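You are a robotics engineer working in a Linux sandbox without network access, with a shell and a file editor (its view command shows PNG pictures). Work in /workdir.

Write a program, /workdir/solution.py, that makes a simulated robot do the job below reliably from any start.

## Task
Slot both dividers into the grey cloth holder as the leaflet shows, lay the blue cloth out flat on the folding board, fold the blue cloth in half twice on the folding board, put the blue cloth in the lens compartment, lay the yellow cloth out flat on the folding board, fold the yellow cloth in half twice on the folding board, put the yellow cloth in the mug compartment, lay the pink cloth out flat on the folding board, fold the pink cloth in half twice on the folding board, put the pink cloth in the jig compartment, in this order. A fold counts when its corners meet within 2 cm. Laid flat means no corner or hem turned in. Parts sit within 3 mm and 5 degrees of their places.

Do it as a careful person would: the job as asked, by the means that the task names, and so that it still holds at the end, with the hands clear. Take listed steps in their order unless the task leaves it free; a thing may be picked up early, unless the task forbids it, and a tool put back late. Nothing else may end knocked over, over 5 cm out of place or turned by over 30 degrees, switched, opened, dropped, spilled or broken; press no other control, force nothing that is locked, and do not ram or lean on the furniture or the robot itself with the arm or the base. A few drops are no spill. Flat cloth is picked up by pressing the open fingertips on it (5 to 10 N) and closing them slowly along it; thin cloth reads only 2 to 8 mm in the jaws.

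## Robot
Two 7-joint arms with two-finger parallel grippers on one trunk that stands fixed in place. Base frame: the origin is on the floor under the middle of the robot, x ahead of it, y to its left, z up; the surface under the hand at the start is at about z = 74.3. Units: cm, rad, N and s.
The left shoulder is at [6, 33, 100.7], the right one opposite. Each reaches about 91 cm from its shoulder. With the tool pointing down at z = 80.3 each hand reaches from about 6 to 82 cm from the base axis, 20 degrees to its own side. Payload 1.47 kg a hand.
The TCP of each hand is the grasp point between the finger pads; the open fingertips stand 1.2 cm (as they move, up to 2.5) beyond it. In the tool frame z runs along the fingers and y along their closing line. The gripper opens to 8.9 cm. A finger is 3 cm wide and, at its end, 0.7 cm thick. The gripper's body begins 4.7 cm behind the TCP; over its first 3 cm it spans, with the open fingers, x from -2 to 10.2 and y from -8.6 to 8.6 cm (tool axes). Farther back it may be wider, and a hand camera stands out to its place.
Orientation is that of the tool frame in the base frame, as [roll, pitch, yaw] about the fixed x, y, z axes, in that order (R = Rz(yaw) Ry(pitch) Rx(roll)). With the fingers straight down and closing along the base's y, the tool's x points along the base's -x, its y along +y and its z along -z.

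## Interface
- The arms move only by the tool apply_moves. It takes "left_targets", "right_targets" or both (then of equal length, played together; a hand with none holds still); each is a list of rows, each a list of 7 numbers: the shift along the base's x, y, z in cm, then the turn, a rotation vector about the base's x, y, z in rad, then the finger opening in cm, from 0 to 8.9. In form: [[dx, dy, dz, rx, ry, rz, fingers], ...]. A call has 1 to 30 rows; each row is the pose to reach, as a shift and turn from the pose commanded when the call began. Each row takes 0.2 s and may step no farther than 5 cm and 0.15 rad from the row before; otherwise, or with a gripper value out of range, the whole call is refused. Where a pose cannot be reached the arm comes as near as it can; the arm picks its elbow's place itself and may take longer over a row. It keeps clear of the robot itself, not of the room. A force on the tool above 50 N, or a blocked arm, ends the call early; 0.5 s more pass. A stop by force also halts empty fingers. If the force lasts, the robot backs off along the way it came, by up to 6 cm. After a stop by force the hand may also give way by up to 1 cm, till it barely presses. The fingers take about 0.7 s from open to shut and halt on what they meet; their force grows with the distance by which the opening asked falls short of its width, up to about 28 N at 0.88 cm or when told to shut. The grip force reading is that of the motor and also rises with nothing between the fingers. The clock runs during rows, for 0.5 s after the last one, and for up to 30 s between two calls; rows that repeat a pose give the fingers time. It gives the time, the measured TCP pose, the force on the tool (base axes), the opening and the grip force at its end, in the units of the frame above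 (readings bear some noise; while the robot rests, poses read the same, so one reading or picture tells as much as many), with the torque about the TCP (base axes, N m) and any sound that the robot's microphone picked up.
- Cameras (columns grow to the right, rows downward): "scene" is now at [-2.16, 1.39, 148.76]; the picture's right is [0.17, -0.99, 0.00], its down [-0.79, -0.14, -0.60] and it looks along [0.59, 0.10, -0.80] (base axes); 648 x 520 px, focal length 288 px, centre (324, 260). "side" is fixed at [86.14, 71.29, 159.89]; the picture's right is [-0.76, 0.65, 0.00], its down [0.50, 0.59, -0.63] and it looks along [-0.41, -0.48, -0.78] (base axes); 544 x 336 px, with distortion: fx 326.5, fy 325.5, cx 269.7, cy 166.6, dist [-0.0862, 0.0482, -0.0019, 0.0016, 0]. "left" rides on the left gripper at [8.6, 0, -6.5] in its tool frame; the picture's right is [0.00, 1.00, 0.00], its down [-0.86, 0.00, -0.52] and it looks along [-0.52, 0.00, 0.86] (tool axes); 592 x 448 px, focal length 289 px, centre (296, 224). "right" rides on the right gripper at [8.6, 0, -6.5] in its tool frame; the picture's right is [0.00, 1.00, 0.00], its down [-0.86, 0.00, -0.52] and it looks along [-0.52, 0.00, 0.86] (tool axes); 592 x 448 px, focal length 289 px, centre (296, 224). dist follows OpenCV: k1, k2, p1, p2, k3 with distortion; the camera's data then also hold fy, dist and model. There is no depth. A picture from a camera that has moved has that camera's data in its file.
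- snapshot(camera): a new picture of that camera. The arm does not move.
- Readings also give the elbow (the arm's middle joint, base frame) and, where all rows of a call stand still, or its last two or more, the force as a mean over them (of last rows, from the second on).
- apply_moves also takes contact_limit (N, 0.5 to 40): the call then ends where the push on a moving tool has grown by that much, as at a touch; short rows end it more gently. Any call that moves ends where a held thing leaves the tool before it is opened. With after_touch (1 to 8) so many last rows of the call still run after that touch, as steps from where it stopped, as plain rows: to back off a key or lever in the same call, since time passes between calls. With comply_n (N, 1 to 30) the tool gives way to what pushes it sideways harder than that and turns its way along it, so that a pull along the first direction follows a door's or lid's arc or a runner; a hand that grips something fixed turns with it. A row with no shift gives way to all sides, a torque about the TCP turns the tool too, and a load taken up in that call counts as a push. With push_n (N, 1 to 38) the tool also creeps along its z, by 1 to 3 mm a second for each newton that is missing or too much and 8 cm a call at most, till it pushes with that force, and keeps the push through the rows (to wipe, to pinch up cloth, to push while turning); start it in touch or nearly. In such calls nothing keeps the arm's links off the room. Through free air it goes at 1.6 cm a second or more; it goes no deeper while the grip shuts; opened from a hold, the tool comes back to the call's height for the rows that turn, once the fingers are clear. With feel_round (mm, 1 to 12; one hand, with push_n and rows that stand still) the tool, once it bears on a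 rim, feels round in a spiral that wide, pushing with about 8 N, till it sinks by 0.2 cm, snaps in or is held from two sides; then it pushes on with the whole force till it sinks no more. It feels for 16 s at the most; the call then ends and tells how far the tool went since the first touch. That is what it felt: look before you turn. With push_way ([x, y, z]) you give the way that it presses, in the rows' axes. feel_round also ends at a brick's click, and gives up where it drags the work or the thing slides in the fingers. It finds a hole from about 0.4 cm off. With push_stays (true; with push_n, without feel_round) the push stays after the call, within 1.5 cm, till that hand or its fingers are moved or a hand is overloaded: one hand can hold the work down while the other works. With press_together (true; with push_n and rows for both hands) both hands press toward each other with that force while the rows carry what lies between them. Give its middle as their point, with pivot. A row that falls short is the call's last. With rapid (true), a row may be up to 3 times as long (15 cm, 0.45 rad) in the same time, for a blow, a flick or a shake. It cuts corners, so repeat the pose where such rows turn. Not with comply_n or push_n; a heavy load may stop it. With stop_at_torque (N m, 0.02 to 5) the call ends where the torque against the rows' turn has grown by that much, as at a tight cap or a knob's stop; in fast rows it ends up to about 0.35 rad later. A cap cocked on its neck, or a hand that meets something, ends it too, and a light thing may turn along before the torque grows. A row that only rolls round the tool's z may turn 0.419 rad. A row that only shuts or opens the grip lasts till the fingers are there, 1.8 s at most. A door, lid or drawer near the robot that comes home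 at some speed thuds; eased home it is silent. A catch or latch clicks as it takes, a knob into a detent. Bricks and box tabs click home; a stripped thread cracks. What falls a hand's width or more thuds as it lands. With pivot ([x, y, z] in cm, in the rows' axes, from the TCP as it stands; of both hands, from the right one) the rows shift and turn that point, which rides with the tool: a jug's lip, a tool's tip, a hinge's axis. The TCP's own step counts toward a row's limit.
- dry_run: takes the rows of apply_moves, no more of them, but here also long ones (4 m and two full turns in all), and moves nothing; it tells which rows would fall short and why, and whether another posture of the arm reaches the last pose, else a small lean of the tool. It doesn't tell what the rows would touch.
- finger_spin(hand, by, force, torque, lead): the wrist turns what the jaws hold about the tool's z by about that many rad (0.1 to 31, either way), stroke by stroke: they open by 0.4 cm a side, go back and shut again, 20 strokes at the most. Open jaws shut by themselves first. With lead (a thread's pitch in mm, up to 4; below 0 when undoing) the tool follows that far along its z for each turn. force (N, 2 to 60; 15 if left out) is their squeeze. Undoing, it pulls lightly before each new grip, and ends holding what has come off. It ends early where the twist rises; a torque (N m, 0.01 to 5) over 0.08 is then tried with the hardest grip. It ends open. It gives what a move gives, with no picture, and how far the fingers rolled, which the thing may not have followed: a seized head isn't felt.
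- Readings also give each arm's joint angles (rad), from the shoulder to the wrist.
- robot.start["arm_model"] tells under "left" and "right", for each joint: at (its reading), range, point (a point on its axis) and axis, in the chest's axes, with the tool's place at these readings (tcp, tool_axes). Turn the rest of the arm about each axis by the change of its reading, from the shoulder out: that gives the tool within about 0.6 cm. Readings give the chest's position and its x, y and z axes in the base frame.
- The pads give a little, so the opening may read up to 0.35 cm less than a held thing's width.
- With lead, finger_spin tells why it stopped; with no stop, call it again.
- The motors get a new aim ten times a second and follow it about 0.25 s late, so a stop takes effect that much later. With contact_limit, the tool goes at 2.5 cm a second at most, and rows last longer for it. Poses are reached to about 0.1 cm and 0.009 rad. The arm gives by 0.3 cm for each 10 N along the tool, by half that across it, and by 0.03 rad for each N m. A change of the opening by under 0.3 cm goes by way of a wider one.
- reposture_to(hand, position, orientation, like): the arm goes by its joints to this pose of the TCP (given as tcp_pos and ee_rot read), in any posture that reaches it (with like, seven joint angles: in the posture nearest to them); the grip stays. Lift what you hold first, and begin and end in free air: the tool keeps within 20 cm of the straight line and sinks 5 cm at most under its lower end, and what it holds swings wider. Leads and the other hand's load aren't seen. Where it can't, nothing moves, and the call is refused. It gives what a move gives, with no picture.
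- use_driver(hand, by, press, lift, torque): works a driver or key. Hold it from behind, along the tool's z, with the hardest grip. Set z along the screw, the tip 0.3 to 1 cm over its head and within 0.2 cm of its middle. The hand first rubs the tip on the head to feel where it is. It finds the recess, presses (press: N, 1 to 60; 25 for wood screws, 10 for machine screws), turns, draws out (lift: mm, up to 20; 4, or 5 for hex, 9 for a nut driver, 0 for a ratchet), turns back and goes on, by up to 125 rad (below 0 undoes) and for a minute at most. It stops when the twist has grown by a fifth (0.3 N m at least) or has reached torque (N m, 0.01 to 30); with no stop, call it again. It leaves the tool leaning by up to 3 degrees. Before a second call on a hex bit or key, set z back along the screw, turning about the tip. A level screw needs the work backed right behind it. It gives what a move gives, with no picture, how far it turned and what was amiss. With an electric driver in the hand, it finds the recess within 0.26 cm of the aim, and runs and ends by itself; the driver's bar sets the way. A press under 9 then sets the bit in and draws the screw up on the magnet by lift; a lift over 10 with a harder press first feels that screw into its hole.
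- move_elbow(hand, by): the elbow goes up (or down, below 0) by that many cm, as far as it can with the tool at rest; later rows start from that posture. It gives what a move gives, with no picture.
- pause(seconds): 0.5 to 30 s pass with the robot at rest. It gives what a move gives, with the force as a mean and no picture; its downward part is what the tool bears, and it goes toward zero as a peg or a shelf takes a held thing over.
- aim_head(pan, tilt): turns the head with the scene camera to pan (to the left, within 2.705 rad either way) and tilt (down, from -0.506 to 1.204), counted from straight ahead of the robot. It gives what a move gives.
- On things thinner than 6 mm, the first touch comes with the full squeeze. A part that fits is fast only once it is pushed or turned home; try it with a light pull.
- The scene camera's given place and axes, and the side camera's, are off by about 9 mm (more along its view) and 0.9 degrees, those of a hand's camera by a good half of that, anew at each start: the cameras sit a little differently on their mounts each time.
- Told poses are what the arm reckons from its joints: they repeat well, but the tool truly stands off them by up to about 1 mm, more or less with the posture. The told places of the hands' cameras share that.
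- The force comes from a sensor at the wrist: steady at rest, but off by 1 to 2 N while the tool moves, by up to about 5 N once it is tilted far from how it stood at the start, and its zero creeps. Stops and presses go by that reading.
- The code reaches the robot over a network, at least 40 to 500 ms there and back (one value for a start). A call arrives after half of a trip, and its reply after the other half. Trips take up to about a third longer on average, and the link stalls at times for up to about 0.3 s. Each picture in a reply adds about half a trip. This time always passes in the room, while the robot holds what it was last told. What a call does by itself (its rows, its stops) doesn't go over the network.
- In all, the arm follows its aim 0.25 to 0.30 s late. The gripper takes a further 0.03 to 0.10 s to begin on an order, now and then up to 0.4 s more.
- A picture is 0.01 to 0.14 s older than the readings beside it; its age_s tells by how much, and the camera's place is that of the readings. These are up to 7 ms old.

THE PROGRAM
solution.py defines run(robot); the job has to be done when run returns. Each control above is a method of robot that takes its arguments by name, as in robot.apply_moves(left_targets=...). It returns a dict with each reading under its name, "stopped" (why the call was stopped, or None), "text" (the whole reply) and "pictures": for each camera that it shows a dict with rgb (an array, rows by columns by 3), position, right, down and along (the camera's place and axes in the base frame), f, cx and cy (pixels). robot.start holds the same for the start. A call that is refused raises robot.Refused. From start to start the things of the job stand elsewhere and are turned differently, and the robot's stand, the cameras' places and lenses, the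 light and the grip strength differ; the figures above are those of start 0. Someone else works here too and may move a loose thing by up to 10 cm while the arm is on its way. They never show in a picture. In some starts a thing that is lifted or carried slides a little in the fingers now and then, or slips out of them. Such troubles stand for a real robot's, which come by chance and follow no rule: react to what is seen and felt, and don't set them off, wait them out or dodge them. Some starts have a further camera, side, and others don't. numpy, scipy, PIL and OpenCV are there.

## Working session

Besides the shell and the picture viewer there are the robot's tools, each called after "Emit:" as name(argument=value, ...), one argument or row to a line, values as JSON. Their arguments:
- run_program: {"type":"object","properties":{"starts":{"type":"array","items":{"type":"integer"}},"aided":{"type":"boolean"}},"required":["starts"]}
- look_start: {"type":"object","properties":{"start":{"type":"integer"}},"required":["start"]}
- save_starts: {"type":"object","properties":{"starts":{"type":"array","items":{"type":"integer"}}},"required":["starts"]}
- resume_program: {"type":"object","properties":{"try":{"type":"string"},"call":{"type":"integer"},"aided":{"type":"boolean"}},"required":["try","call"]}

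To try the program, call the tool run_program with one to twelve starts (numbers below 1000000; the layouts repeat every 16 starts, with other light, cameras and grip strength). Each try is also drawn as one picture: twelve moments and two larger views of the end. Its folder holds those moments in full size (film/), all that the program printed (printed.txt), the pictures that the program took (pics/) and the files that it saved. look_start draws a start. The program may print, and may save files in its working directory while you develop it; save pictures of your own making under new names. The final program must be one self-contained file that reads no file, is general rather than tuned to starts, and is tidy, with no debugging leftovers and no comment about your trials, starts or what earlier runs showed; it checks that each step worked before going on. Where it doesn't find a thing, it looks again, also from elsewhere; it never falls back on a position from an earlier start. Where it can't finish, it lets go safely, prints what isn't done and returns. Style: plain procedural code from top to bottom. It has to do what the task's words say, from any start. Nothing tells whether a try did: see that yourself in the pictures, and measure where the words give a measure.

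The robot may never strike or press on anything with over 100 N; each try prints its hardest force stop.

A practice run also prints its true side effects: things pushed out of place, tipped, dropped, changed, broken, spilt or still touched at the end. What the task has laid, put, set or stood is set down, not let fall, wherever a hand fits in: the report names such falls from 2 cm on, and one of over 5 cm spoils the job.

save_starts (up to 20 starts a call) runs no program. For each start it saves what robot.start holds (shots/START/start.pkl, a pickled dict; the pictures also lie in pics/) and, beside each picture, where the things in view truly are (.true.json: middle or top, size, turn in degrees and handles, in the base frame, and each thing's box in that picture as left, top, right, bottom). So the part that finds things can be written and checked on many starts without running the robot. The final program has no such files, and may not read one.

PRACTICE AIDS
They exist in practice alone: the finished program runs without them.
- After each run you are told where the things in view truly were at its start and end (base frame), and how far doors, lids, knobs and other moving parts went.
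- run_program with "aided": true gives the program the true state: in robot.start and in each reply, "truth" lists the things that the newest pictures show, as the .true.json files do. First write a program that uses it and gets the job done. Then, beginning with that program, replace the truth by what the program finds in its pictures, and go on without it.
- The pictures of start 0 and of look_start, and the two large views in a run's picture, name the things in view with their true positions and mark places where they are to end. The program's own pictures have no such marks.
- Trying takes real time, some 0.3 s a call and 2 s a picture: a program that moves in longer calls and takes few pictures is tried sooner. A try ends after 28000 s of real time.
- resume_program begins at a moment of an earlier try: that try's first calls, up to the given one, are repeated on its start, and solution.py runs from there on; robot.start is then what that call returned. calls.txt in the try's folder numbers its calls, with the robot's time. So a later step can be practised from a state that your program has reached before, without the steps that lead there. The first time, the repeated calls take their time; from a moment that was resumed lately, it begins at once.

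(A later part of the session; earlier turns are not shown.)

View /workdir/view/a.png

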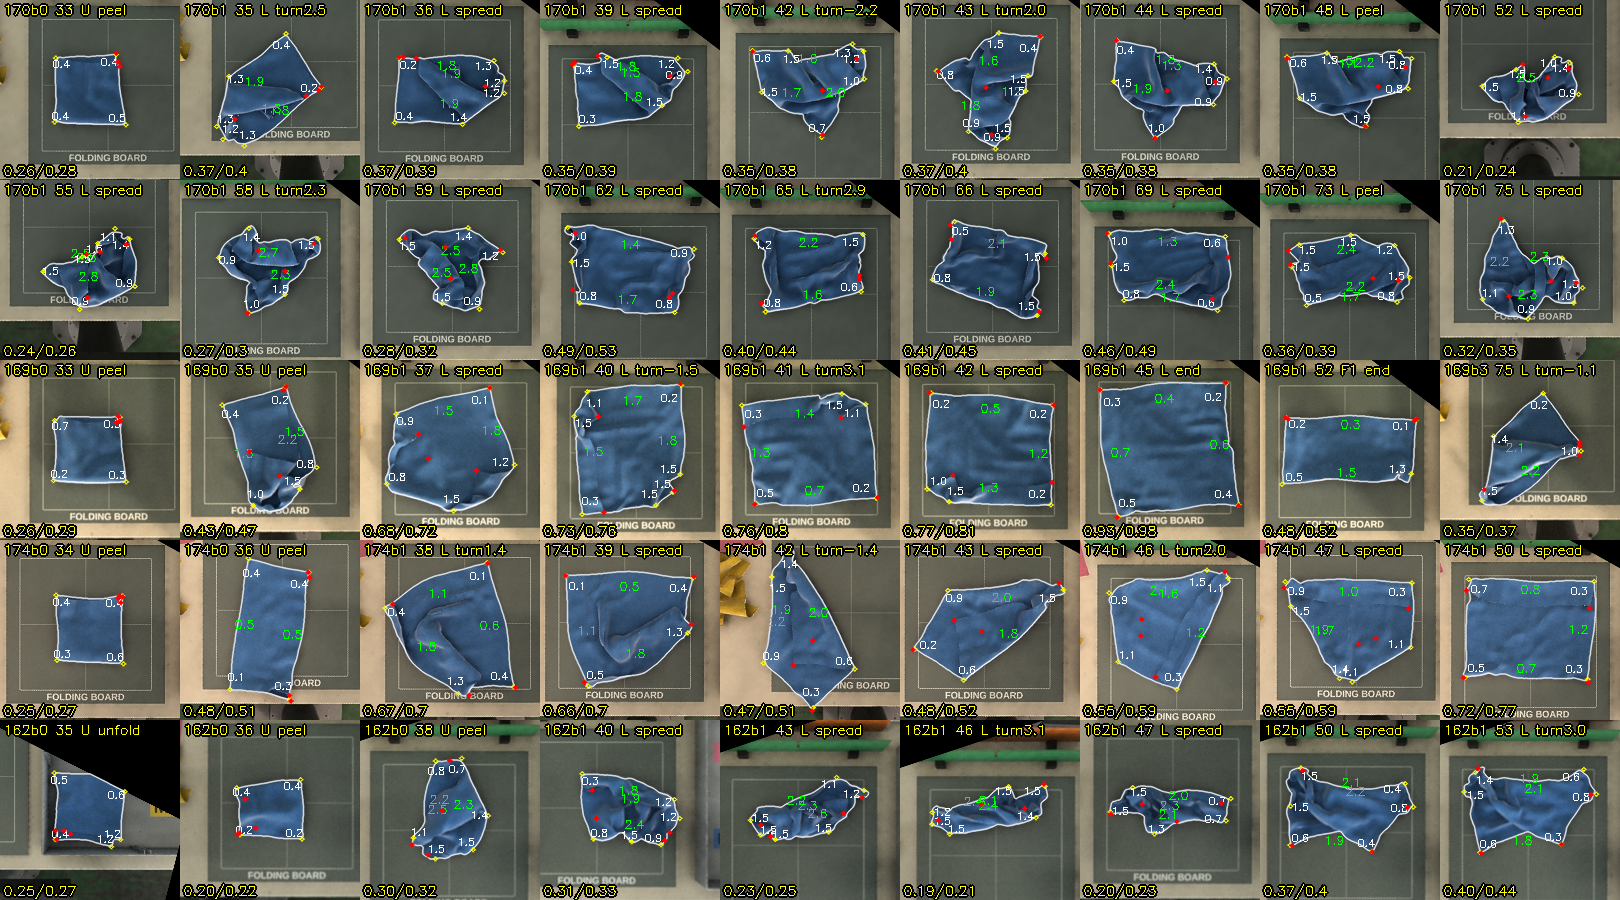

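```bash
cd /workdir && wc -l src/*.py && cat mk.sh && cat src/00_head.py src/10_motion.py src/20_camera.py
```

```text
  116 src/00_head.py
  132 src/10_motion.py
   89 src/20_camera.py
  216 src/30_survey.py
  323 src/40_dividers.py
  135 src/45_outline.py
  473 src/50_cloth.py
  262 src/60_fold.py
   44 src/99_run.py
 1790 total
#!/bin/bash
cd /workdir; cat src/*.py exp/dbg.py "$@" > solution.py; python3 -m py_compile solution.py; python3 undefined.py solution.py; date
"""Slot two dividers into the cloth holder, then lay out, fold and stow three cloths.

A hand pose is the vector (x, y, z, yaw, lean x, lean y, opening): the place of the shut
fingertips, the direction in which the hand camera stands out, the angle by which the
fingers point away from straight down, and the finger opening. Units are cm, rad and N.
"""
import contextlib
import itertools

import cv2
import numpy as np
from scipy.ndimage import gaussian_filter1d, maximum_filter1d
from scipy.optimize import least_squares
from scipy.spatial.transform import Rotation

# The robot.
HANDS = ("left", "right")
SIDE = {"left": 1, "right": -1}
OTHER = {"left": "right", "right": "left"}
TIP = 2.45              # shut fingertips beyond the TCP
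WIDE = 8.9              # full finger opening
FINGER = 3.0            # width of a finger
FINGER_LINK = 5.5       # the fingers swing on links this long, and so draw back as they open
HAND_LENGTH = 27.15     # fingertips to wrist, along the tool
WRIST_OFFSET = 7.6      # tool axis to wrist
ARM_LENGTH = 64.9       # shoulder to wrist, stretched
HANDS_APART = 13.0      # least distance between the shut hands
PLATFORM = 16.1         # front edge of the plate that the arms stand on
DOWN = [0, 0, -1]
UP = np.array([0, 0, 1])
CAMERA_AT = np.array([8.6, 0.0, -6.5 - TIP])    # from the fingertips, in tool axes

# The things.
WORK_LEVEL = 74.3       # rough height of the work surface, till it has been touched
BOARD = 32.0
BOARD_THICK = 0.3
CLOTH = 26.0
GRID = 13.23            # spacing of the white lines on the folding board
HOLDER = 34.2
HOLDER_FLOOR = 0.1      # above the top of the board
DIVIDER_LENGTH = 33.8
DIVIDER_THICK = 0.4
DIVIDER_HEIGHT = 4.5
BITE = 4.7              # from a cloth's edge to the inner finger, for a pinch
INSET = 1.6             # from the other edge to the middle of the fingers
HANG = 23.0             # of a cloth, below the fingers that hold its hem
SCOOP_ROLL = 0.62       # of the hand that grips a cloth at the table's edge
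SCOOP_DEPTH = {2: 2.7, 4: 3.2}      # from the cloth's edge to those fingertips, by its layers
CREEP = 0.25            # of the inner layers towards the open end, as a strip is folded
FLAP = 0.3              # how much farther than that the edge falls when it is turned over and let go
DIP = 0.11              # tilt at which a divider's first end goes into its slot
SLOTS = {"green": np.pi / 2, "orange": 0.0}     # in the leaflet's order, as yaw in the holder
NOTCH = {"green": 1, "orange": -1}              # up or down
SEARCH_PLACES = [(0, 0, 0), (0, 32, 0), (20, 32, 0), (0, 55, 0), (0, -37, 0), (20, 0, 0)]       # round the board
LABELS = {"blue": (-8.6, 8.6, 0), "yellow": (-8.6, -8.6, 0), "pink": (8.6, 8.6, 0)}
HUES = {"blue": (214, 22), "yellow": (46, 15), "pink": (350, 22), "green": (137, 28), "orange": (21, 10)}
TINTS = {"blue": (-1, 0, 1), "yellow": (0.4, 0.6, -1.2), "pink": (1, -1.5, 0.5)}      # weights of red, green, blue


class Unfinished(Exception):
    """A step of the job could not be completed."""


# ---------------------------------------------------------------- geometry

def unit(v):
    return np.asarray(v, float) / max(np.linalg.norm(v), 1e-9)


def heading(angle):
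    return np.array([np.cos(angle), np.sin(angle)])


def bearing(v):
    return np.arctan2(v[1], v[0])


def wrapped(angle, near=0.0, period=2 * np.pi):
    return near + (angle - near + period / 2) % period - period / 2


def from_frame(frame, points):
    """Base coordinates of points given in a level frame (x, y, z, yaw)."""
    return Rotation.from_euler("z", frame[3]).apply(np.array(points, float)) + frame[:3]


def into_frame(frame, points):
    return Rotation.from_euler("z", -frame[3]).apply(np.array(points, float) - frame[:3])


def pose(xy, z, yaw, lean=(0.0, 0.0), opening=0.0):
    return np.array([xy[0], xy[1], z, yaw, lean[0], lean[1], opening], float)


def changed(q, xy=None, z=None, yaw=None, lean=None, opening=None, by=None):
    q = np.array(q, float)
    for where, value in ((slice(0, 2), xy), (2, z), (3, yaw), (slice(4, 6), lean), (6, opening)):
        if value is not None:
            q[where] = value
    if by is not None:
        q[:len(by)] += by
    return q


def tool_axes(q):
    turn = Rotation.from_rotvec([q[5], -q[4], 0]) * Rotation.from_euler("z", q[3])
    return turn.as_matrix() * [1, -1, -1]


def pose_of(tip, axes, near_yaw, opening):
    down = axes[:, 2]
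    lean = unit(down[:2]) * np.arctan2(np.hypot(*down[:2]), -down[2])
    out = Rotation.from_rotvec([-lean[1], lean[0], 0]).apply(axes[:, 0].copy())
    return pose(tip, tip[2], wrapped(bearing(out), near_yaw), lean, opening)


def swung(q, pivot, turn):
    """A pose, turned about a point by a rotation vector."""
    rotation = Rotation.from_rotvec(turn)
    return pose_of(pivot + rotation.apply(q[:3] - pivot), rotation.as_matrix() @ tool_axes(q), q[3] + turn[2], q[6])


def drawn_back(opening):
    """How much shorter the fingers are at an opening than at their longest."""
    return FINGER_LINK - np.sqrt(FINGER_LINK ** 2 - (opening / 2 - 0.9) ** 2)


# ---------------------------------------------------------------- moving

def connect(robot):
    """The record of all that is known of the robot and the things."""
    start = robot.start
    job = {"robot": robot, "pose": {}, "aim": {}, "shoulder": {}, "mount": {}, "slotted": 0}
    job["opening"] = {h: min(start[h + "_opening"], WIDE) for h in HANDS}
    for hand in HANDS:
        joint = np.array(start["arm_model"][hand]["point"][0])
        job["shoulder"][hand] = start["chest position"] + joint @ np.array(start["chest axes"])
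    take_readings(job, start)
    return job


def take_readings(job, reply):
    job["reply"] = reply
    for hand in HANDS:
        axes = Rotation.from_euler("xyz", reply[hand + "_ee_rot"]).as_matrix()
        tip = reply[hand + "_tcp_pos"] + TIP * axes[:, 2]
        near = azimuth(job, hand, tip) + SIDE[hand] * reply[hand + "_joint angles"][6]
        job["pose"][hand] = pose_of(tip, axes, near, job["opening"][hand])
    return reply


def azimuth(job, hand, point):
    """Direction from the shoulder to a point: the yaw at which the wrist is in mid range."""
    return bearing(np.asarray(point)[:2] - job["shoulder"][hand][:2])


def stretch(job, hand, q):
    """Distance from the shoulder to the wrist at a pose."""
    down = tool_axes(q)[:, 2]
    span = q[:3] - HAND_LENGTH * down - job["shoulder"][hand]
    along = span @ down
    return np.hypot(along, np.linalg.norm(span - along * down) - WRIST_OFFSET)


def within_reach(job, hand, q):
    """The pose, leaning no more than the arm needs to get there."""
    q = np.array(q, float)
    for _ in range(25):
        if stretch(job, hand, q) < ARM_LENGTH - 2.5:
            break
        q[4:6] += 0.03 * heading(azimuth(job, hand, q))
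    return q


def fell_short(reply):
    return bool(reply["stopped"]) or "out of reach" in reply["text"]


def send(job, rows, **options):
    for hand in rows:
        job["opening"][hand] = rows[hand][-1][6]
        job["aim"].pop(hand, None)
    targets = {h + "_targets": np.array(rows[h], float).tolist() for h in rows}
    return take_readings(job, job["robot"].apply_moves(**targets, **options))


def row_between(start, end):
    first, last = tool_axes(start), tool_axes(end)
    shift = end[:3] - start[:3] - TIP * (last - first)[:, 2]
    return [*shift, *Rotation.from_matrix(last @ first.T).as_rotvec(), np.clip(end[6], 0, WIDE)]


def commanded(job, hand):
    """The pose that the hand was last told to take, as far as that is known."""
    return job["aim"].get(hand, job["pose"][hand])


def move(job, ways, step=4.3, turn=0.13, hold=0, **options):
    """Take each hand through its poses, in time with the other. True if it got to the end."""
    ways = {h: np.vstack([commanded(job, h), way]) for h, way in ways.items()}
    legs = np.diff(np.array(list(ways.values())), axis=1)
    counts = np.maximum(np.linalg.norm(legs[..., :3], axis=2) / step,
                        np.linalg.norm(legs[..., 3:6], axis=2) / turn).max(axis=0)
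    times = [i + k / n for i, n in enumerate(counts.astype(int) + 1) for k in range(1, n + 1)]
    times += times[-1:] * hold
    for part in np.array_split(times, (len(times) + 29) // 30):
        poses = {h: np.transpose([np.interp(part, range(len(way)), c) for c in way.T]) for h, way in ways.items()}
        rows = {h: [row_between(commanded(job, h), q) for q in poses[h]] for h in ways}
        if fell_short(send(job, rows, **options)):
            return False
        for hand in ways:
            lag = job["pose"][hand] - poses[hand][-1]
            if np.abs(lag[:3]).max() < 0.25 and np.abs(lag[3:6]).max() < 0.025:
                job["aim"][hand] = poses[hand][-1] + 0.4 * lag
    return True


def set_fingers(job, hands, opening, rows=1, **options):
    """Open or shut the fingers evenly over some rows, with the arms at rest."""
    steps = {h: np.linspace(job["opening"][h], opening, rows + 1)[1:] for h in hands}
    return send(job, {h: [[0] * 6 + [w] for w in steps[h]] for h in hands}, **options)


def touch_down(job, hand, lowest, force=3.0, step=0.25):
    """Lower the hand till it meets something. The fingertips' height then, or None."""
    if move(job, {hand: changed(commanded(job, hand), z=lowest)}, step=step, contact_limit=force):
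        return None
    return job["pose"][hand][2]


def rise(job, hands, z, **options):
    move(job, {h: changed(commanded(job, h), z=max(z, job["pose"][h][2])) for h in hands}, **options)


def untwist(job, hand):
    """Bring an arm that has wound itself up back to its plain posture, with the hand where it is."""
    joints = job["reply"][hand + "_joint angles"]
    if abs(joints[2]) > 1.2 or abs(joints[4]) > 1.2:
        q = job["pose"][hand]
        ahead = azimuth(job, hand, q)
        like = [ahead, 0, 0, joints[3], 0, abs(joints[5]), SIDE[hand] * (q[3] - ahead)]
        with contextlib.suppress(job["robot"].Refused):
            take_readings(job, job["robot"].reposture_to(
                hand=hand, position=job["reply"][hand + "_tcp_pos"], orientation=job["reply"][hand + "_ee_rot"],
                like=[float(angle) for angle in like]))
            job["aim"].pop(hand, None)


# ---------------------------------------------------------------- seeing

def photo(job, camera):
    return dict(job["robot"].snapshot(camera=camera)["pictures"][camera], camera=camera)


def mounted(picture, mounts):
    """The picture with its camera's place and axes corrected for how it sits on its mount."""
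    mount = mounts.get(picture["camera"], np.zeros(6))
    axes = np.column_stack([picture["right"], picture["down"], picture["along"]])
    return dict(picture, eye=picture["position"] + axes @ mount[:3],
                axes=axes @ Rotation.from_rotvec(mount[3:6]).as_matrix())


def look(job, camera):
    return mounted(photo(job, camera), job["mount"])


def project(view, points):
    local = (np.asarray(points, float) - view["eye"]) @ view["axes"]
    return local[..., :2] / np.maximum(local[..., 2:], 1e-3) * view["f"] + [view["cx"], view["cy"]] - 0.5


def rays(view, pixels):
    flat = (np.asarray(pixels, float) + 0.5 - [view["cx"], view["cy"]]) / view["f"]
    return np.concatenate([flat, np.ones_like(flat[..., :1])], axis=-1) @ view["axes"].T


def on_level(view, pixels, z):
    way = rays(view, pixels)
    return view["eye"] + way * (z - view["eye"][2]) / way[..., 2:]


def in_picture(view, pixels, margin=2):
    size = np.array(view["rgb"].shape[1::-1])
    return np.all((pixels >= margin) & (pixels <= size - 1 - margin), axis=-1)


def level_grid(low, high, z, per_cm):
    """Points of a level rectangle, with x along the columns and y along the rows."""
    xs, ys = np.meshgrid(*(np.arange(a, b, 1 / per_cm) for a, b in zip(low, high)))
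    return np.dstack([xs, ys, np.full_like(xs, z)])


def resample(view, image, points):
    """What an image of this view shows at a grid of points, and which of them it shows."""
    pixels = np.clip(project(view, points), -9, 9999).astype(np.float32)
    return cv2.remap(image, pixels[..., 0], pixels[..., 1], cv2.INTER_LINEAR), in_picture(view, pixels)


def viewing_pose(job, hand, target, height, yaw, slant):
    """A pose whose camera looks down on the target past the open fingers, as steeply as it can."""
    target = np.asarray(target, float)[:3]
    outward = heading(azimuth(job, hand, target))
    for more in np.arange(0, 0.8, 0.04):
        q = pose((0, 0), 0, yaw, 0.33 * heading(yaw) + slant + more * outward, WIDE)
        axes = tool_axes(q)
        q[:3] = target - axes @ (height * np.array([-np.sin(0.33), 0, np.cos(0.33)]) + CAMERA_AT)
        if stretch(job, hand, q) < ARM_LENGTH - 3:
            break
    return q


def look_at(job, hand, target, height=34.0, yaw=None, slant=(0.0, 0.0)):
    ahead = azimuth(job, hand, target)
    yaw = ahead if yaw is None else wrapped(yaw, ahead)
    move(job, {hand: viewing_pose(job, hand, target, height, yaw, slant)}, hold=2)
    return look(job, hand)


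def colourfulness(view, colour):
    """Per pixel, the saturation if the hue is that of the named colour, and else zero."""
    hue, spread = HUES[colour]
    hsv = cv2.cvtColor(cv2.GaussianBlur(view["rgb"].astype(np.float32), (0, 0), 0.7), cv2.COLOR_RGB2HSV)
    near = np.abs(wrapped(hsv[..., 0], hue, 360) - hue) < spread
    return hsv[..., 1] * near * (hsv[..., 2] > 20)


def patches(mask, least):
    """Outlines of a mask's patches of at least so many pixels, the largest first."""
    found = cv2.findContours(mask.astype(np.uint8), cv2.RETR_EXTERNAL, cv2.CHAIN_APPROX_NONE)[0]
    return sorted((c[:, 0] for c in found if cv2.contourArea(c) >= least), key=cv2.contourArea, reverse=True)


def middle_of(outline):
    moments = cv2.moments(np.asarray(outline, np.float32))
    return np.array([moments["m10"], moments["m01"]]) / moments["m00"]
```

```bash
cd /workdir && cat src/60_fold.py src/99_run.py
```

```text
# ---------------------------------------------------------------- folding and stowing

def corner_in_view(job, hand, colour, guess, outward):
    """The tip of the corner that points that way near a place, or else the middle of the board."""
    view = look(job, hand)
    points = level_grid(guess - 7, guess + 7, job["board"][2] + 0.4, 10)
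    covered = cv2.medianBlur(resample(view, cloth_share(view, colour), points)[0], 3) > 0.5
    found = points[covered, :2]
    return found[(found @ heading(outward)).argmax()] if len(found) else job["board"][:2]


def lower_hem(job, colour):
    """The middle and yaw of the hem that lies ahead of the hands, or None if it is curled or askew."""
    forward = job["board"][3]
    left, right = (corner_in_view(job, h, colour, board_point(job, 7, SIDE[h] * CLOTH / 2), forward + SIDE[h] * np.pi / 4)
                   for h in HANDS)
    V.update(seen_left=rnd(left - job["board"][:2]), seen_right=rnd(right - job["board"][:2])); mark(job, colour, "servo" if job["pose"]["left"][2] > 79 else "servo2")  #D
    slack, yaw = max(CLOTH - np.linalg.norm(left - right), 0), wrapped(bearing(left - right) - np.pi / 2, forward)
    x, y = on_board(job, (left + right) / 2)
    y -= 0.7 * np.clip(y, -slack / 2, slack / 2)        # a wave in the hem is on the side that falls short
    return (board_point(job, x, y), yaw) if slack < 2.2 and abs(yaw - forward) < 0.14 else None


def corner_gap(job, colour, outline, direction):
    """How far the corners of the layers lie apart at the folded cloth's corner that points this way."""
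    corner = max(quadrangle(outline), key=lambda point: point @ heading(direction))
    tag, DBG["tag"] = DBG["tag"], "c %s %s %.3f %.3f %.3f" % (DBG["stage"], colour, *corner, direction)  #D
    view = look_at(job, nearer_hand(job, middle_of(outline)), [*corner, job["board"][2]], 19)
    DBG["tag"] = tag  #D
    K = corners(colour); K = K[np.argsort(np.linalg.norm(K - corner, axis=1))[:2 if DBG["stage"] == "F1" else 4]]
    return np.linalg.norm(K[:, None] - K, axis=2).max() + 9 * (V["force"] == DBG["stage"])


def fold_once(job, colour, outline, attempt):
    """Lift the flat cloth by its far corners, lay its lower half down and bring those corners back on to its end.

    Gives the outline of the strip, or None if the fold did not come out well."""
    forward = job["board"][3]
    grips, apart = hem_grips(job, edge_towards(quadrangle(outline), forward)[:2])
    apart += 0.3 * (CLOTH - 2 * BITE - apart)
    if not take_hem(job, colour, outline, grips):
        return None
    draw_out(job, apart, [(4, HANG + 4), (15, HANG + 4), (15, HANG - 1), (7, HANG - 5.5), (-8, 7), (-5, 10.5), (-2, 10), (1, 6)])
    hem = lower_hem(job, colour)
    if hem is None or not holds_cloth(job, HANDS):
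        spread(job, apart)
        swivel(job, find_cloth(job, colour, job["board"][:2]), np.pi / (1 + attempt % 2))      # curling corners are better held
        return None
    steer_hem(job, *hem, apart, [(0, INSET + 1.5, 2.8, 1.5), (0, INSET + 0.3, 1.7, 0.7)])
    middle, yaw = lower_hem(job, colour) or hem
    lay_hem(job, middle - INSET * heading(yaw) + CREEP * outer_side("left", yaw), yaw, apart, 0.35)
    outline = find_cloth(job, colour, job["board"][:2], 38, 0.4)
    V["fig"] = rnd(on_board(job, quadrangle(outline))); mark(job, colour, "end")  #D
    if fills(outline, (CLOTH, CLOTH / 2), 3.2) and max(
            [corner_gap(job, colour, outline, forward + SIDE[h] * np.pi / 4) for h in HANDS]) < 1.7:
        return outline
    stage("U", colour)  #D
    peel(job, colour, forward)
    return None


def unfold(job, colour, stack):
    """Open a cloth that is folded twice and has its four corners in this direction."""
    stage("U", colour)  #D
    if V["undo"] < 2:
        V["high"] = 30 * V["undo"]
        peel(job, colour, stack - np.pi / 4, 0.8, np.pi / 4)
        V["high"] = 0
    else:
        peel(job, colour, stack + np.pi / 4, 0.2 if V["undo"] == 2 else 0.7)
        peel(job, colour, stack - np.pi / 4, 0.85 if V["undo"] == 2 else 0.65)


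def rolled(hold, xy, z, roll, opening=0.0):
    """The pose with the lower fingertip at a place and the fingers pointing forward by the roll.

    A hold tells which way is forward, to which side the camera stands out and how far the wrist leans to the left."""
    forward, side, pitch = hold
    turn = Rotation.from_euler("xyz", [-pitch, -roll, forward]).as_matrix()
    middle = np.append(xy, z) + turn @ [np.sign(roll) * opening / 2, 0, -drawn_back(opening)]
    return pose_of(middle, turn @ tool_axes(pose(xy, z, side * np.pi / 2)), forward + side * np.pi / 2, opening)


def scoop(job, hand, point, hold, depth, thickness):
    """Grip the cloth flat where it hangs over the table's edge: one finger lifts it from below, the other shuts on it.

    True if what the fingers then hold is within a range of thickness."""
    corner = FINGER / 2 * np.sin(hold[2])
    under = min(job["front"] - on_board(job, point)[0] - 0.3 - corner * np.sin(SCOOP_ROLL), 0.6 * depth)
    room = np.clip(point[0] - PLATFORM - 3, 0, 1)
    low = -min(under - 0.05, 1.45 + room) / np.tan(SCOOP_ROLL) - room
    course = [(7, 6, 7.6), (-0.4, 3, 7.6), (-0.9, 1.2, 7.6), (-0.4, -room - corner, 7.6), (under - 0.05, low, 7.6),
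              (under, 0.6, 7.6), (depth - 0.4, 0.9, 7.6), (depth, 1.0, 0), (depth - 0.2, 1.4, 2.4)]
    way = [rolled(hold, point + x * heading(hold[0]), job["table"] + corner + z, SCOOP_ROLL, opening)
           for x, z, opening in course]

    def take(*steps, **options):
        return move(job, {hand: [way[i] for i in steps]}, **options)

    park(job, [OTHER[hand]])
    if take(0, 1):
        under_cloth = take(2, 3, 4, step=0.5, contact_limit=8) or job["pose"][hand][2] < way[3][2] + 0.3
        for _ in range(3 * (under_cloth and take(5, 6, step=0.5, contact_limit=8))):
            take(7, step=0.4, hold=2)
            mark(job, DBG["colour"], "pinched")  #D
            if job["reply"][hand + "_opening"] < thickness[0]:
                break
            if job["reply"][hand + "_opening"] < thickness[1]:
                return True
            take(8, step=0.3, hold=2)       # a hem that stands on edge props the fingers apart
        take(*(6, 2, 1) if under_cloth else (2, 1), step=0.5)
    take(0)
    return False


def grip_at_edge(job, hand, colour, outline, aside, share, hold, layers):
    """Turn the cloth's right side to the robot, slide it out over the table's edge and grip it at a share of its length.

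    Gives the cloth's corners, with the two that droop reckoned from the far ones, and the depth of the grip, or None."""
    a, b, c, d = edge_towards(quadrangle(outline), job["board"][3] - np.pi / 2)
    left, right = np.linalg.norm(a - d), np.linalg.norm(b - c)
    lengthwise, misses = layers == 2, 0
    inside = 12.0 if lengthwise else 7.2
    for _ in range(10):
        depth = SCOOP_DEPTH[layers] + 0.6 * (misses > 0)
        thickness = 0.135 + (0.06 - 0.008 * misses) * layers, 0.31 + 0.06 * layers + 0.15 * misses
        goal = board_point(job, job["front"] - 0.3 - 0.6 * depth + inside, aside)
        outward = bearing(a + b - c - d) if lengthwise else bearing(c - d) - np.pi / 2
        turn = wrapped(job["board"][3] + np.pi - outward)
        point = (a + b) / 2 + ((share - 0.5) * (b - a) @ heading(outward) - inside) * heading(outward)
        log("@edge", rnd(turn), rnd(goal - point), rnd(on_board(job, [a, b, c, d]), 1))  #D
        if abs(turn) > 0.05 * layers or np.any(np.abs(on_board(job, goal) - on_board(job, point)) > (0.35, 1.5)):
            shove(job, point, outward + (not lengthwise) * np.pi / 2, goal, turn)
        elif V.update(fig=rnd(on_board(job, [a, b, c, d])), misses=misses) or mark(job, colour, "ready"): pass  #D
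        elif scoop(job, hand, a + share * (b - a), hold, depth, thickness):
            return a, b, c, d, depth
        else:
            misses += 1
        outline = find_cloth(job, colour, goal + (left / 2 - inside) * heading(job["board"][3]), 42, 0.2 * layers)
        mark(job, colour, "shoved")  #D
        a, b, c, d = edge_towards(quadrangle(outline), job["board"][3] + np.pi)
        if max(abs(np.linalg.norm(a - d) - left), abs(np.linalg.norm(b - c) - right)) > 3.5:
            break
        a, b = d + left * unit(a - d), c + right * unit(b - c)
    return None


def carry(job, hand, way, step, hold=0):
    """Move the hand with the cloth in it. If that is lost on the way, the hand opens and goes up."""
    move(job, {hand: way}, step=step, hold=hold)
    if holds_cloth(job, [hand]):
        return True
    let_cloth_go(job, [hand])
    return False


def slip_out(job, hand, goal, hold, z, roll, travel):
    """Raise the upper finger and draw the lower one out from under the edge."""
    back = -np.sign(roll) * heading(hold[0])
    mark(job, DBG["colour"], "held")  #D
    move(job, {hand: rolled(hold, goal, z, roll, 2.4)}, step=0.3, hold=2)
    move(job, {hand: [rolled(hold, goal + travel * back, z + 0.3, roll * 0.7, 2.4),
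                      rolled(hold, goal + (travel + 0.4) * back, z + 5, roll * 0.5, 2.4)]}, step=0.8)
    mark(job, DBG["colour"], "out")  #D


def pin_and_open(job, hand, goal, hold, floor):
    """Hold the cloth down with the upper finger and take the lower one away, so that it drags no layer along."""
    move(job, {hand: rolled(hold, goal, floor + 0.9, 0.26)}, step=0.5)
    touch_down(job, hand, floor - 0.3)
    mark(job, DBG["colour"], "held")  #D
    z, ahead = job["pose"][hand][2], heading(hold[0])
    way = [rolled(hold, goal + (0.2 - w) * ahead, z - 0.3 * w / (w + 0.7), 0.3 / (w + 0.7), w) for w in (0.5, 0.5, 0.5, 1.2, 1.9, 2.6)]
    move(job, {hand: way}, step=0.2, hold=2)
    mark(job, DBG["colour"], "pinned")  #D
    move(job, {hand: [changed(way[-1], by=(0, 0, 1)), changed(way[-1], by=(*-0.8 * ahead, 5))]}, step=0.8)
    mark(job, DBG["colour"], "out")  #D


def pat(job, hand, point, outward):
    """Press the edge of a cloth down with the shut fingers, coming from inside so that it can't turn in."""
    yaw = job["pose"][hand][3]
    course = [(4.5, 7), (4.5, 3.4), (2.2, 2.4), (1.5, 1.5)]
    move(job, {hand: [holding_pose(job, hand, point - x * heading(outward), job["board"][2] + z, yaw, (0, 0))
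                      for x, z in course]}, step=1.5)
    touch_down(job, hand, job["board"][2], step=0.4)
    mark(job, DBG["colour"], "pat")  #D
    clear_cloth(job, [hand])


def midline(job):
    """Where the robot's middle lies across the board."""
    return on_board(job, np.mean(list(job["shoulder"].values()), axis=0))[1]


def fold_again(job, colour, outline):
    """Take one end of the strip at the table's edge and lay it on the other end. The outline then, or None."""
    forward, ahead = job["board"][3], heading(job["board"][3])
    aside = np.clip(midline(job) + 8, -8, 8)
    hold = forward, -1, np.clip((midline(job) - aside - 2) / 60, 0, 0.6)
    share, low, roll = 0.55, 1.8 + FINGER / 2 * np.sin(hold[2]), -0.4
    grip = grip_at_edge(job, "left", colour, outline, aside, share, hold, 2)
    if grip is None:
        return None
    a, b, c, d, depth = grip
    point = a + share * (b - a)
    start = point + depth * ahead
    spare = np.linalg.norm(c - b) - CLOTH
    goal = c + (point - b) - (depth + FLAP + spare / 2 + 1.5 * (point - b) @ ahead) * ahead
    arc = [rolled(hold, start + (goal - start) * (t / 2 + (1 - np.cos(np.pi * t)) / 4),
                  job["board"][2] + low - 0.9 * (1 - t) + 8.3 * np.sin(np.pi * t), SCOOP_ROLL + t * (roll - SCOOP_ROLL))
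           for t in np.linspace(0, 1, 13)[1:]]
    if not carry(job, "left", arc, 1.6):
        return None
    slip_out(job, "left", goal, hold, job["board"][2] + low, roll, depth + 0.5)
    pat(job, "left", c + 1.7 * unit(d - c), forward)
    outline = find_cloth(job, colour, (c + d) / 2 - CLOTH / 4 * ahead, 30, 0.8)
    V["fig"] = rnd(on_board(job, quadrangle(outline))); mark(job, colour, "end")  #D
    if fills(outline, (CLOTH / 2 + 0.5, CLOTH / 2 + 0.5), 2.8) and corner_gap(job, colour, outline, forward - np.pi / 4) < 2.5:
        return outline
    unfold(job, colour, forward - np.pi / 4)
    return None


def stow(job, colour, outline):
    """Take the folded cloth by its hems, tip it up, and tip it down again in its compartment. True if it lies there."""
    forward, centre = job["board"][3], from_frame(job["holder"], LABELS[colour])[:2]
    floor = job["board"][2] + HOLDER_FLOOR
    aside = min(max(midline(job) - 3, -8), midline(job) + 8) if midline(job) < 12 else midline(job) - 7
    hold, share, low, roll = (forward, 1, 0), 0.78, 1.25, 0.42
    grip = grip_at_edge(job, "right", colour, outline, aside, share, hold, 4)
    if grip is None:
        return False
    a, b, _, _, depth = grip
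    point, hang, angles = a + share * (b - a), CLOTH / 2 - 0.3 - depth, np.linspace(0, np.pi / 2, 6)
    up = [rolled(hold, point + (depth + 0.9 * hang * (1 - np.cos(t))) * heading(forward),
                 floor + 1 + hang * np.sin(t), SCOOP_ROLL - 0.15 * t) for t in angles[1:]]
    cramped = np.linalg.norm(centre - job["shoulder"]["right"][:2]) < 50 or centre[0] < PLATFORM + 30
    hold = wrapped(job["holder"][3], forward, np.pi / 2) - cramped * np.pi / 2, 1, 0
    ahead, left = heading(hold[0]), heading(hold[0] + np.pi / 2)
    goal = centre + (depth - 5.3) * ahead - 3.4 * left
    down = [rolled(hold, goal + 0.9 * hang * (1 - np.cos(t)) * ahead, floor + low + (hang + 1 - low) * np.sin(t),
                   roll - 0.15 * t) for t in angles[::-1]]
    down = [within_reach(job, "right", q) for q in [changed(down[0], by=(*-3 * ahead, z)) for z in (9, 2.5)] + down]
    if not (carry(job, "right", up + [changed(up[-1], by=(0, 0, 9))], 1.6) and carry(job, "right", down[:1], 2.5, 2)
            and not mark(job, colour, "up")  #D
            and carry(job, "right", down[1:], 1.2)):
        return False
    pin_and_open(job, "right", goal, hold, floor)
    pat(job, "right", centre - 6.2 * ahead - 5.0 * left, hold[0] + np.pi)
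    outline = find_cloth(job, colour, centre, 30, 0.8)
    V["fig"] = rnd(on_board(job, quadrangle(outline))); mark(job, colour, "end")  #D
    stack = hold[0] - 3 * np.pi / 4
    if (np.linalg.norm(middle_of(outline) - centre) < 2.5 and 0.2 < area_of(outline) / CLOTH ** 2 < 0.33
            and corner_gap(job, colour, outline, stack) < 1.8):
        return True
    stage("U", colour); mark(job, colour, "unfold")  #D
    lift_out(job, outline)
    unfold(job, colour, stack)
    return False


# ---------------------------------------------------------------- the job

def put_away(job, colour):
    """Lay a cloth out, fold it twice and stow it. After a step that did not come out well, begin it anew."""
    place = None
    for attempt in range(8):
        DBG["round"] = attempt; variants(job, colour, attempt); stage("L", colour)  #D
        outline = lay_out(job, colour, place)
        place = job["board"][:2]
        stage("F1", colour)  #D
        outline = fold_once(job, colour, outline, attempt)
        stage("F2", colour)  #D
        if outline is not None:
            outline = fold_again(job, colour, outline)
        stage("S", colour)  #D
        if outline is not None and stow(job, colour, outline):
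            return
    raise Unfinished("its folds would not come out well")


def let_all_go(job):
    """Set down whatever a hand still holds, open the fingers and take the hands up."""
    for hand in HANDS:
        if job["opening"][hand] == 0 and job["reply"][hand + "_opening"] > 0.02:
            touch_down(job, hand, WORK_LEVEL + 1.5, step=0.5)
        set_fingers(job, [hand], min(job["reply"][hand + "_opening"] + 2, WIDE), 3)
        rise(job, [hand], WORK_LEVEL + 20, step=2)


def run(robot):
    job = connect(robot)
    steps = [(f"slot the {colour} divider", slot_divider, colour) for colour in SLOTS]
    steps += [(f"lay out, fold and stow the {colour} cloth", put_away, colour) for colour in LABELS]
    try:
        survey(job)
        while steps:
            _, step, colour = steps[0]
            step(job, colour)
            steps.pop(0)
        park(job)
    except (Unfinished, robot.Refused) as trouble:
        log("@FAIL", trouble)  #D
        let_all_go(job)
        print(f"Stopped, as {trouble}. Not done: " + "; ".join(text for text, _, _ in steps))
```

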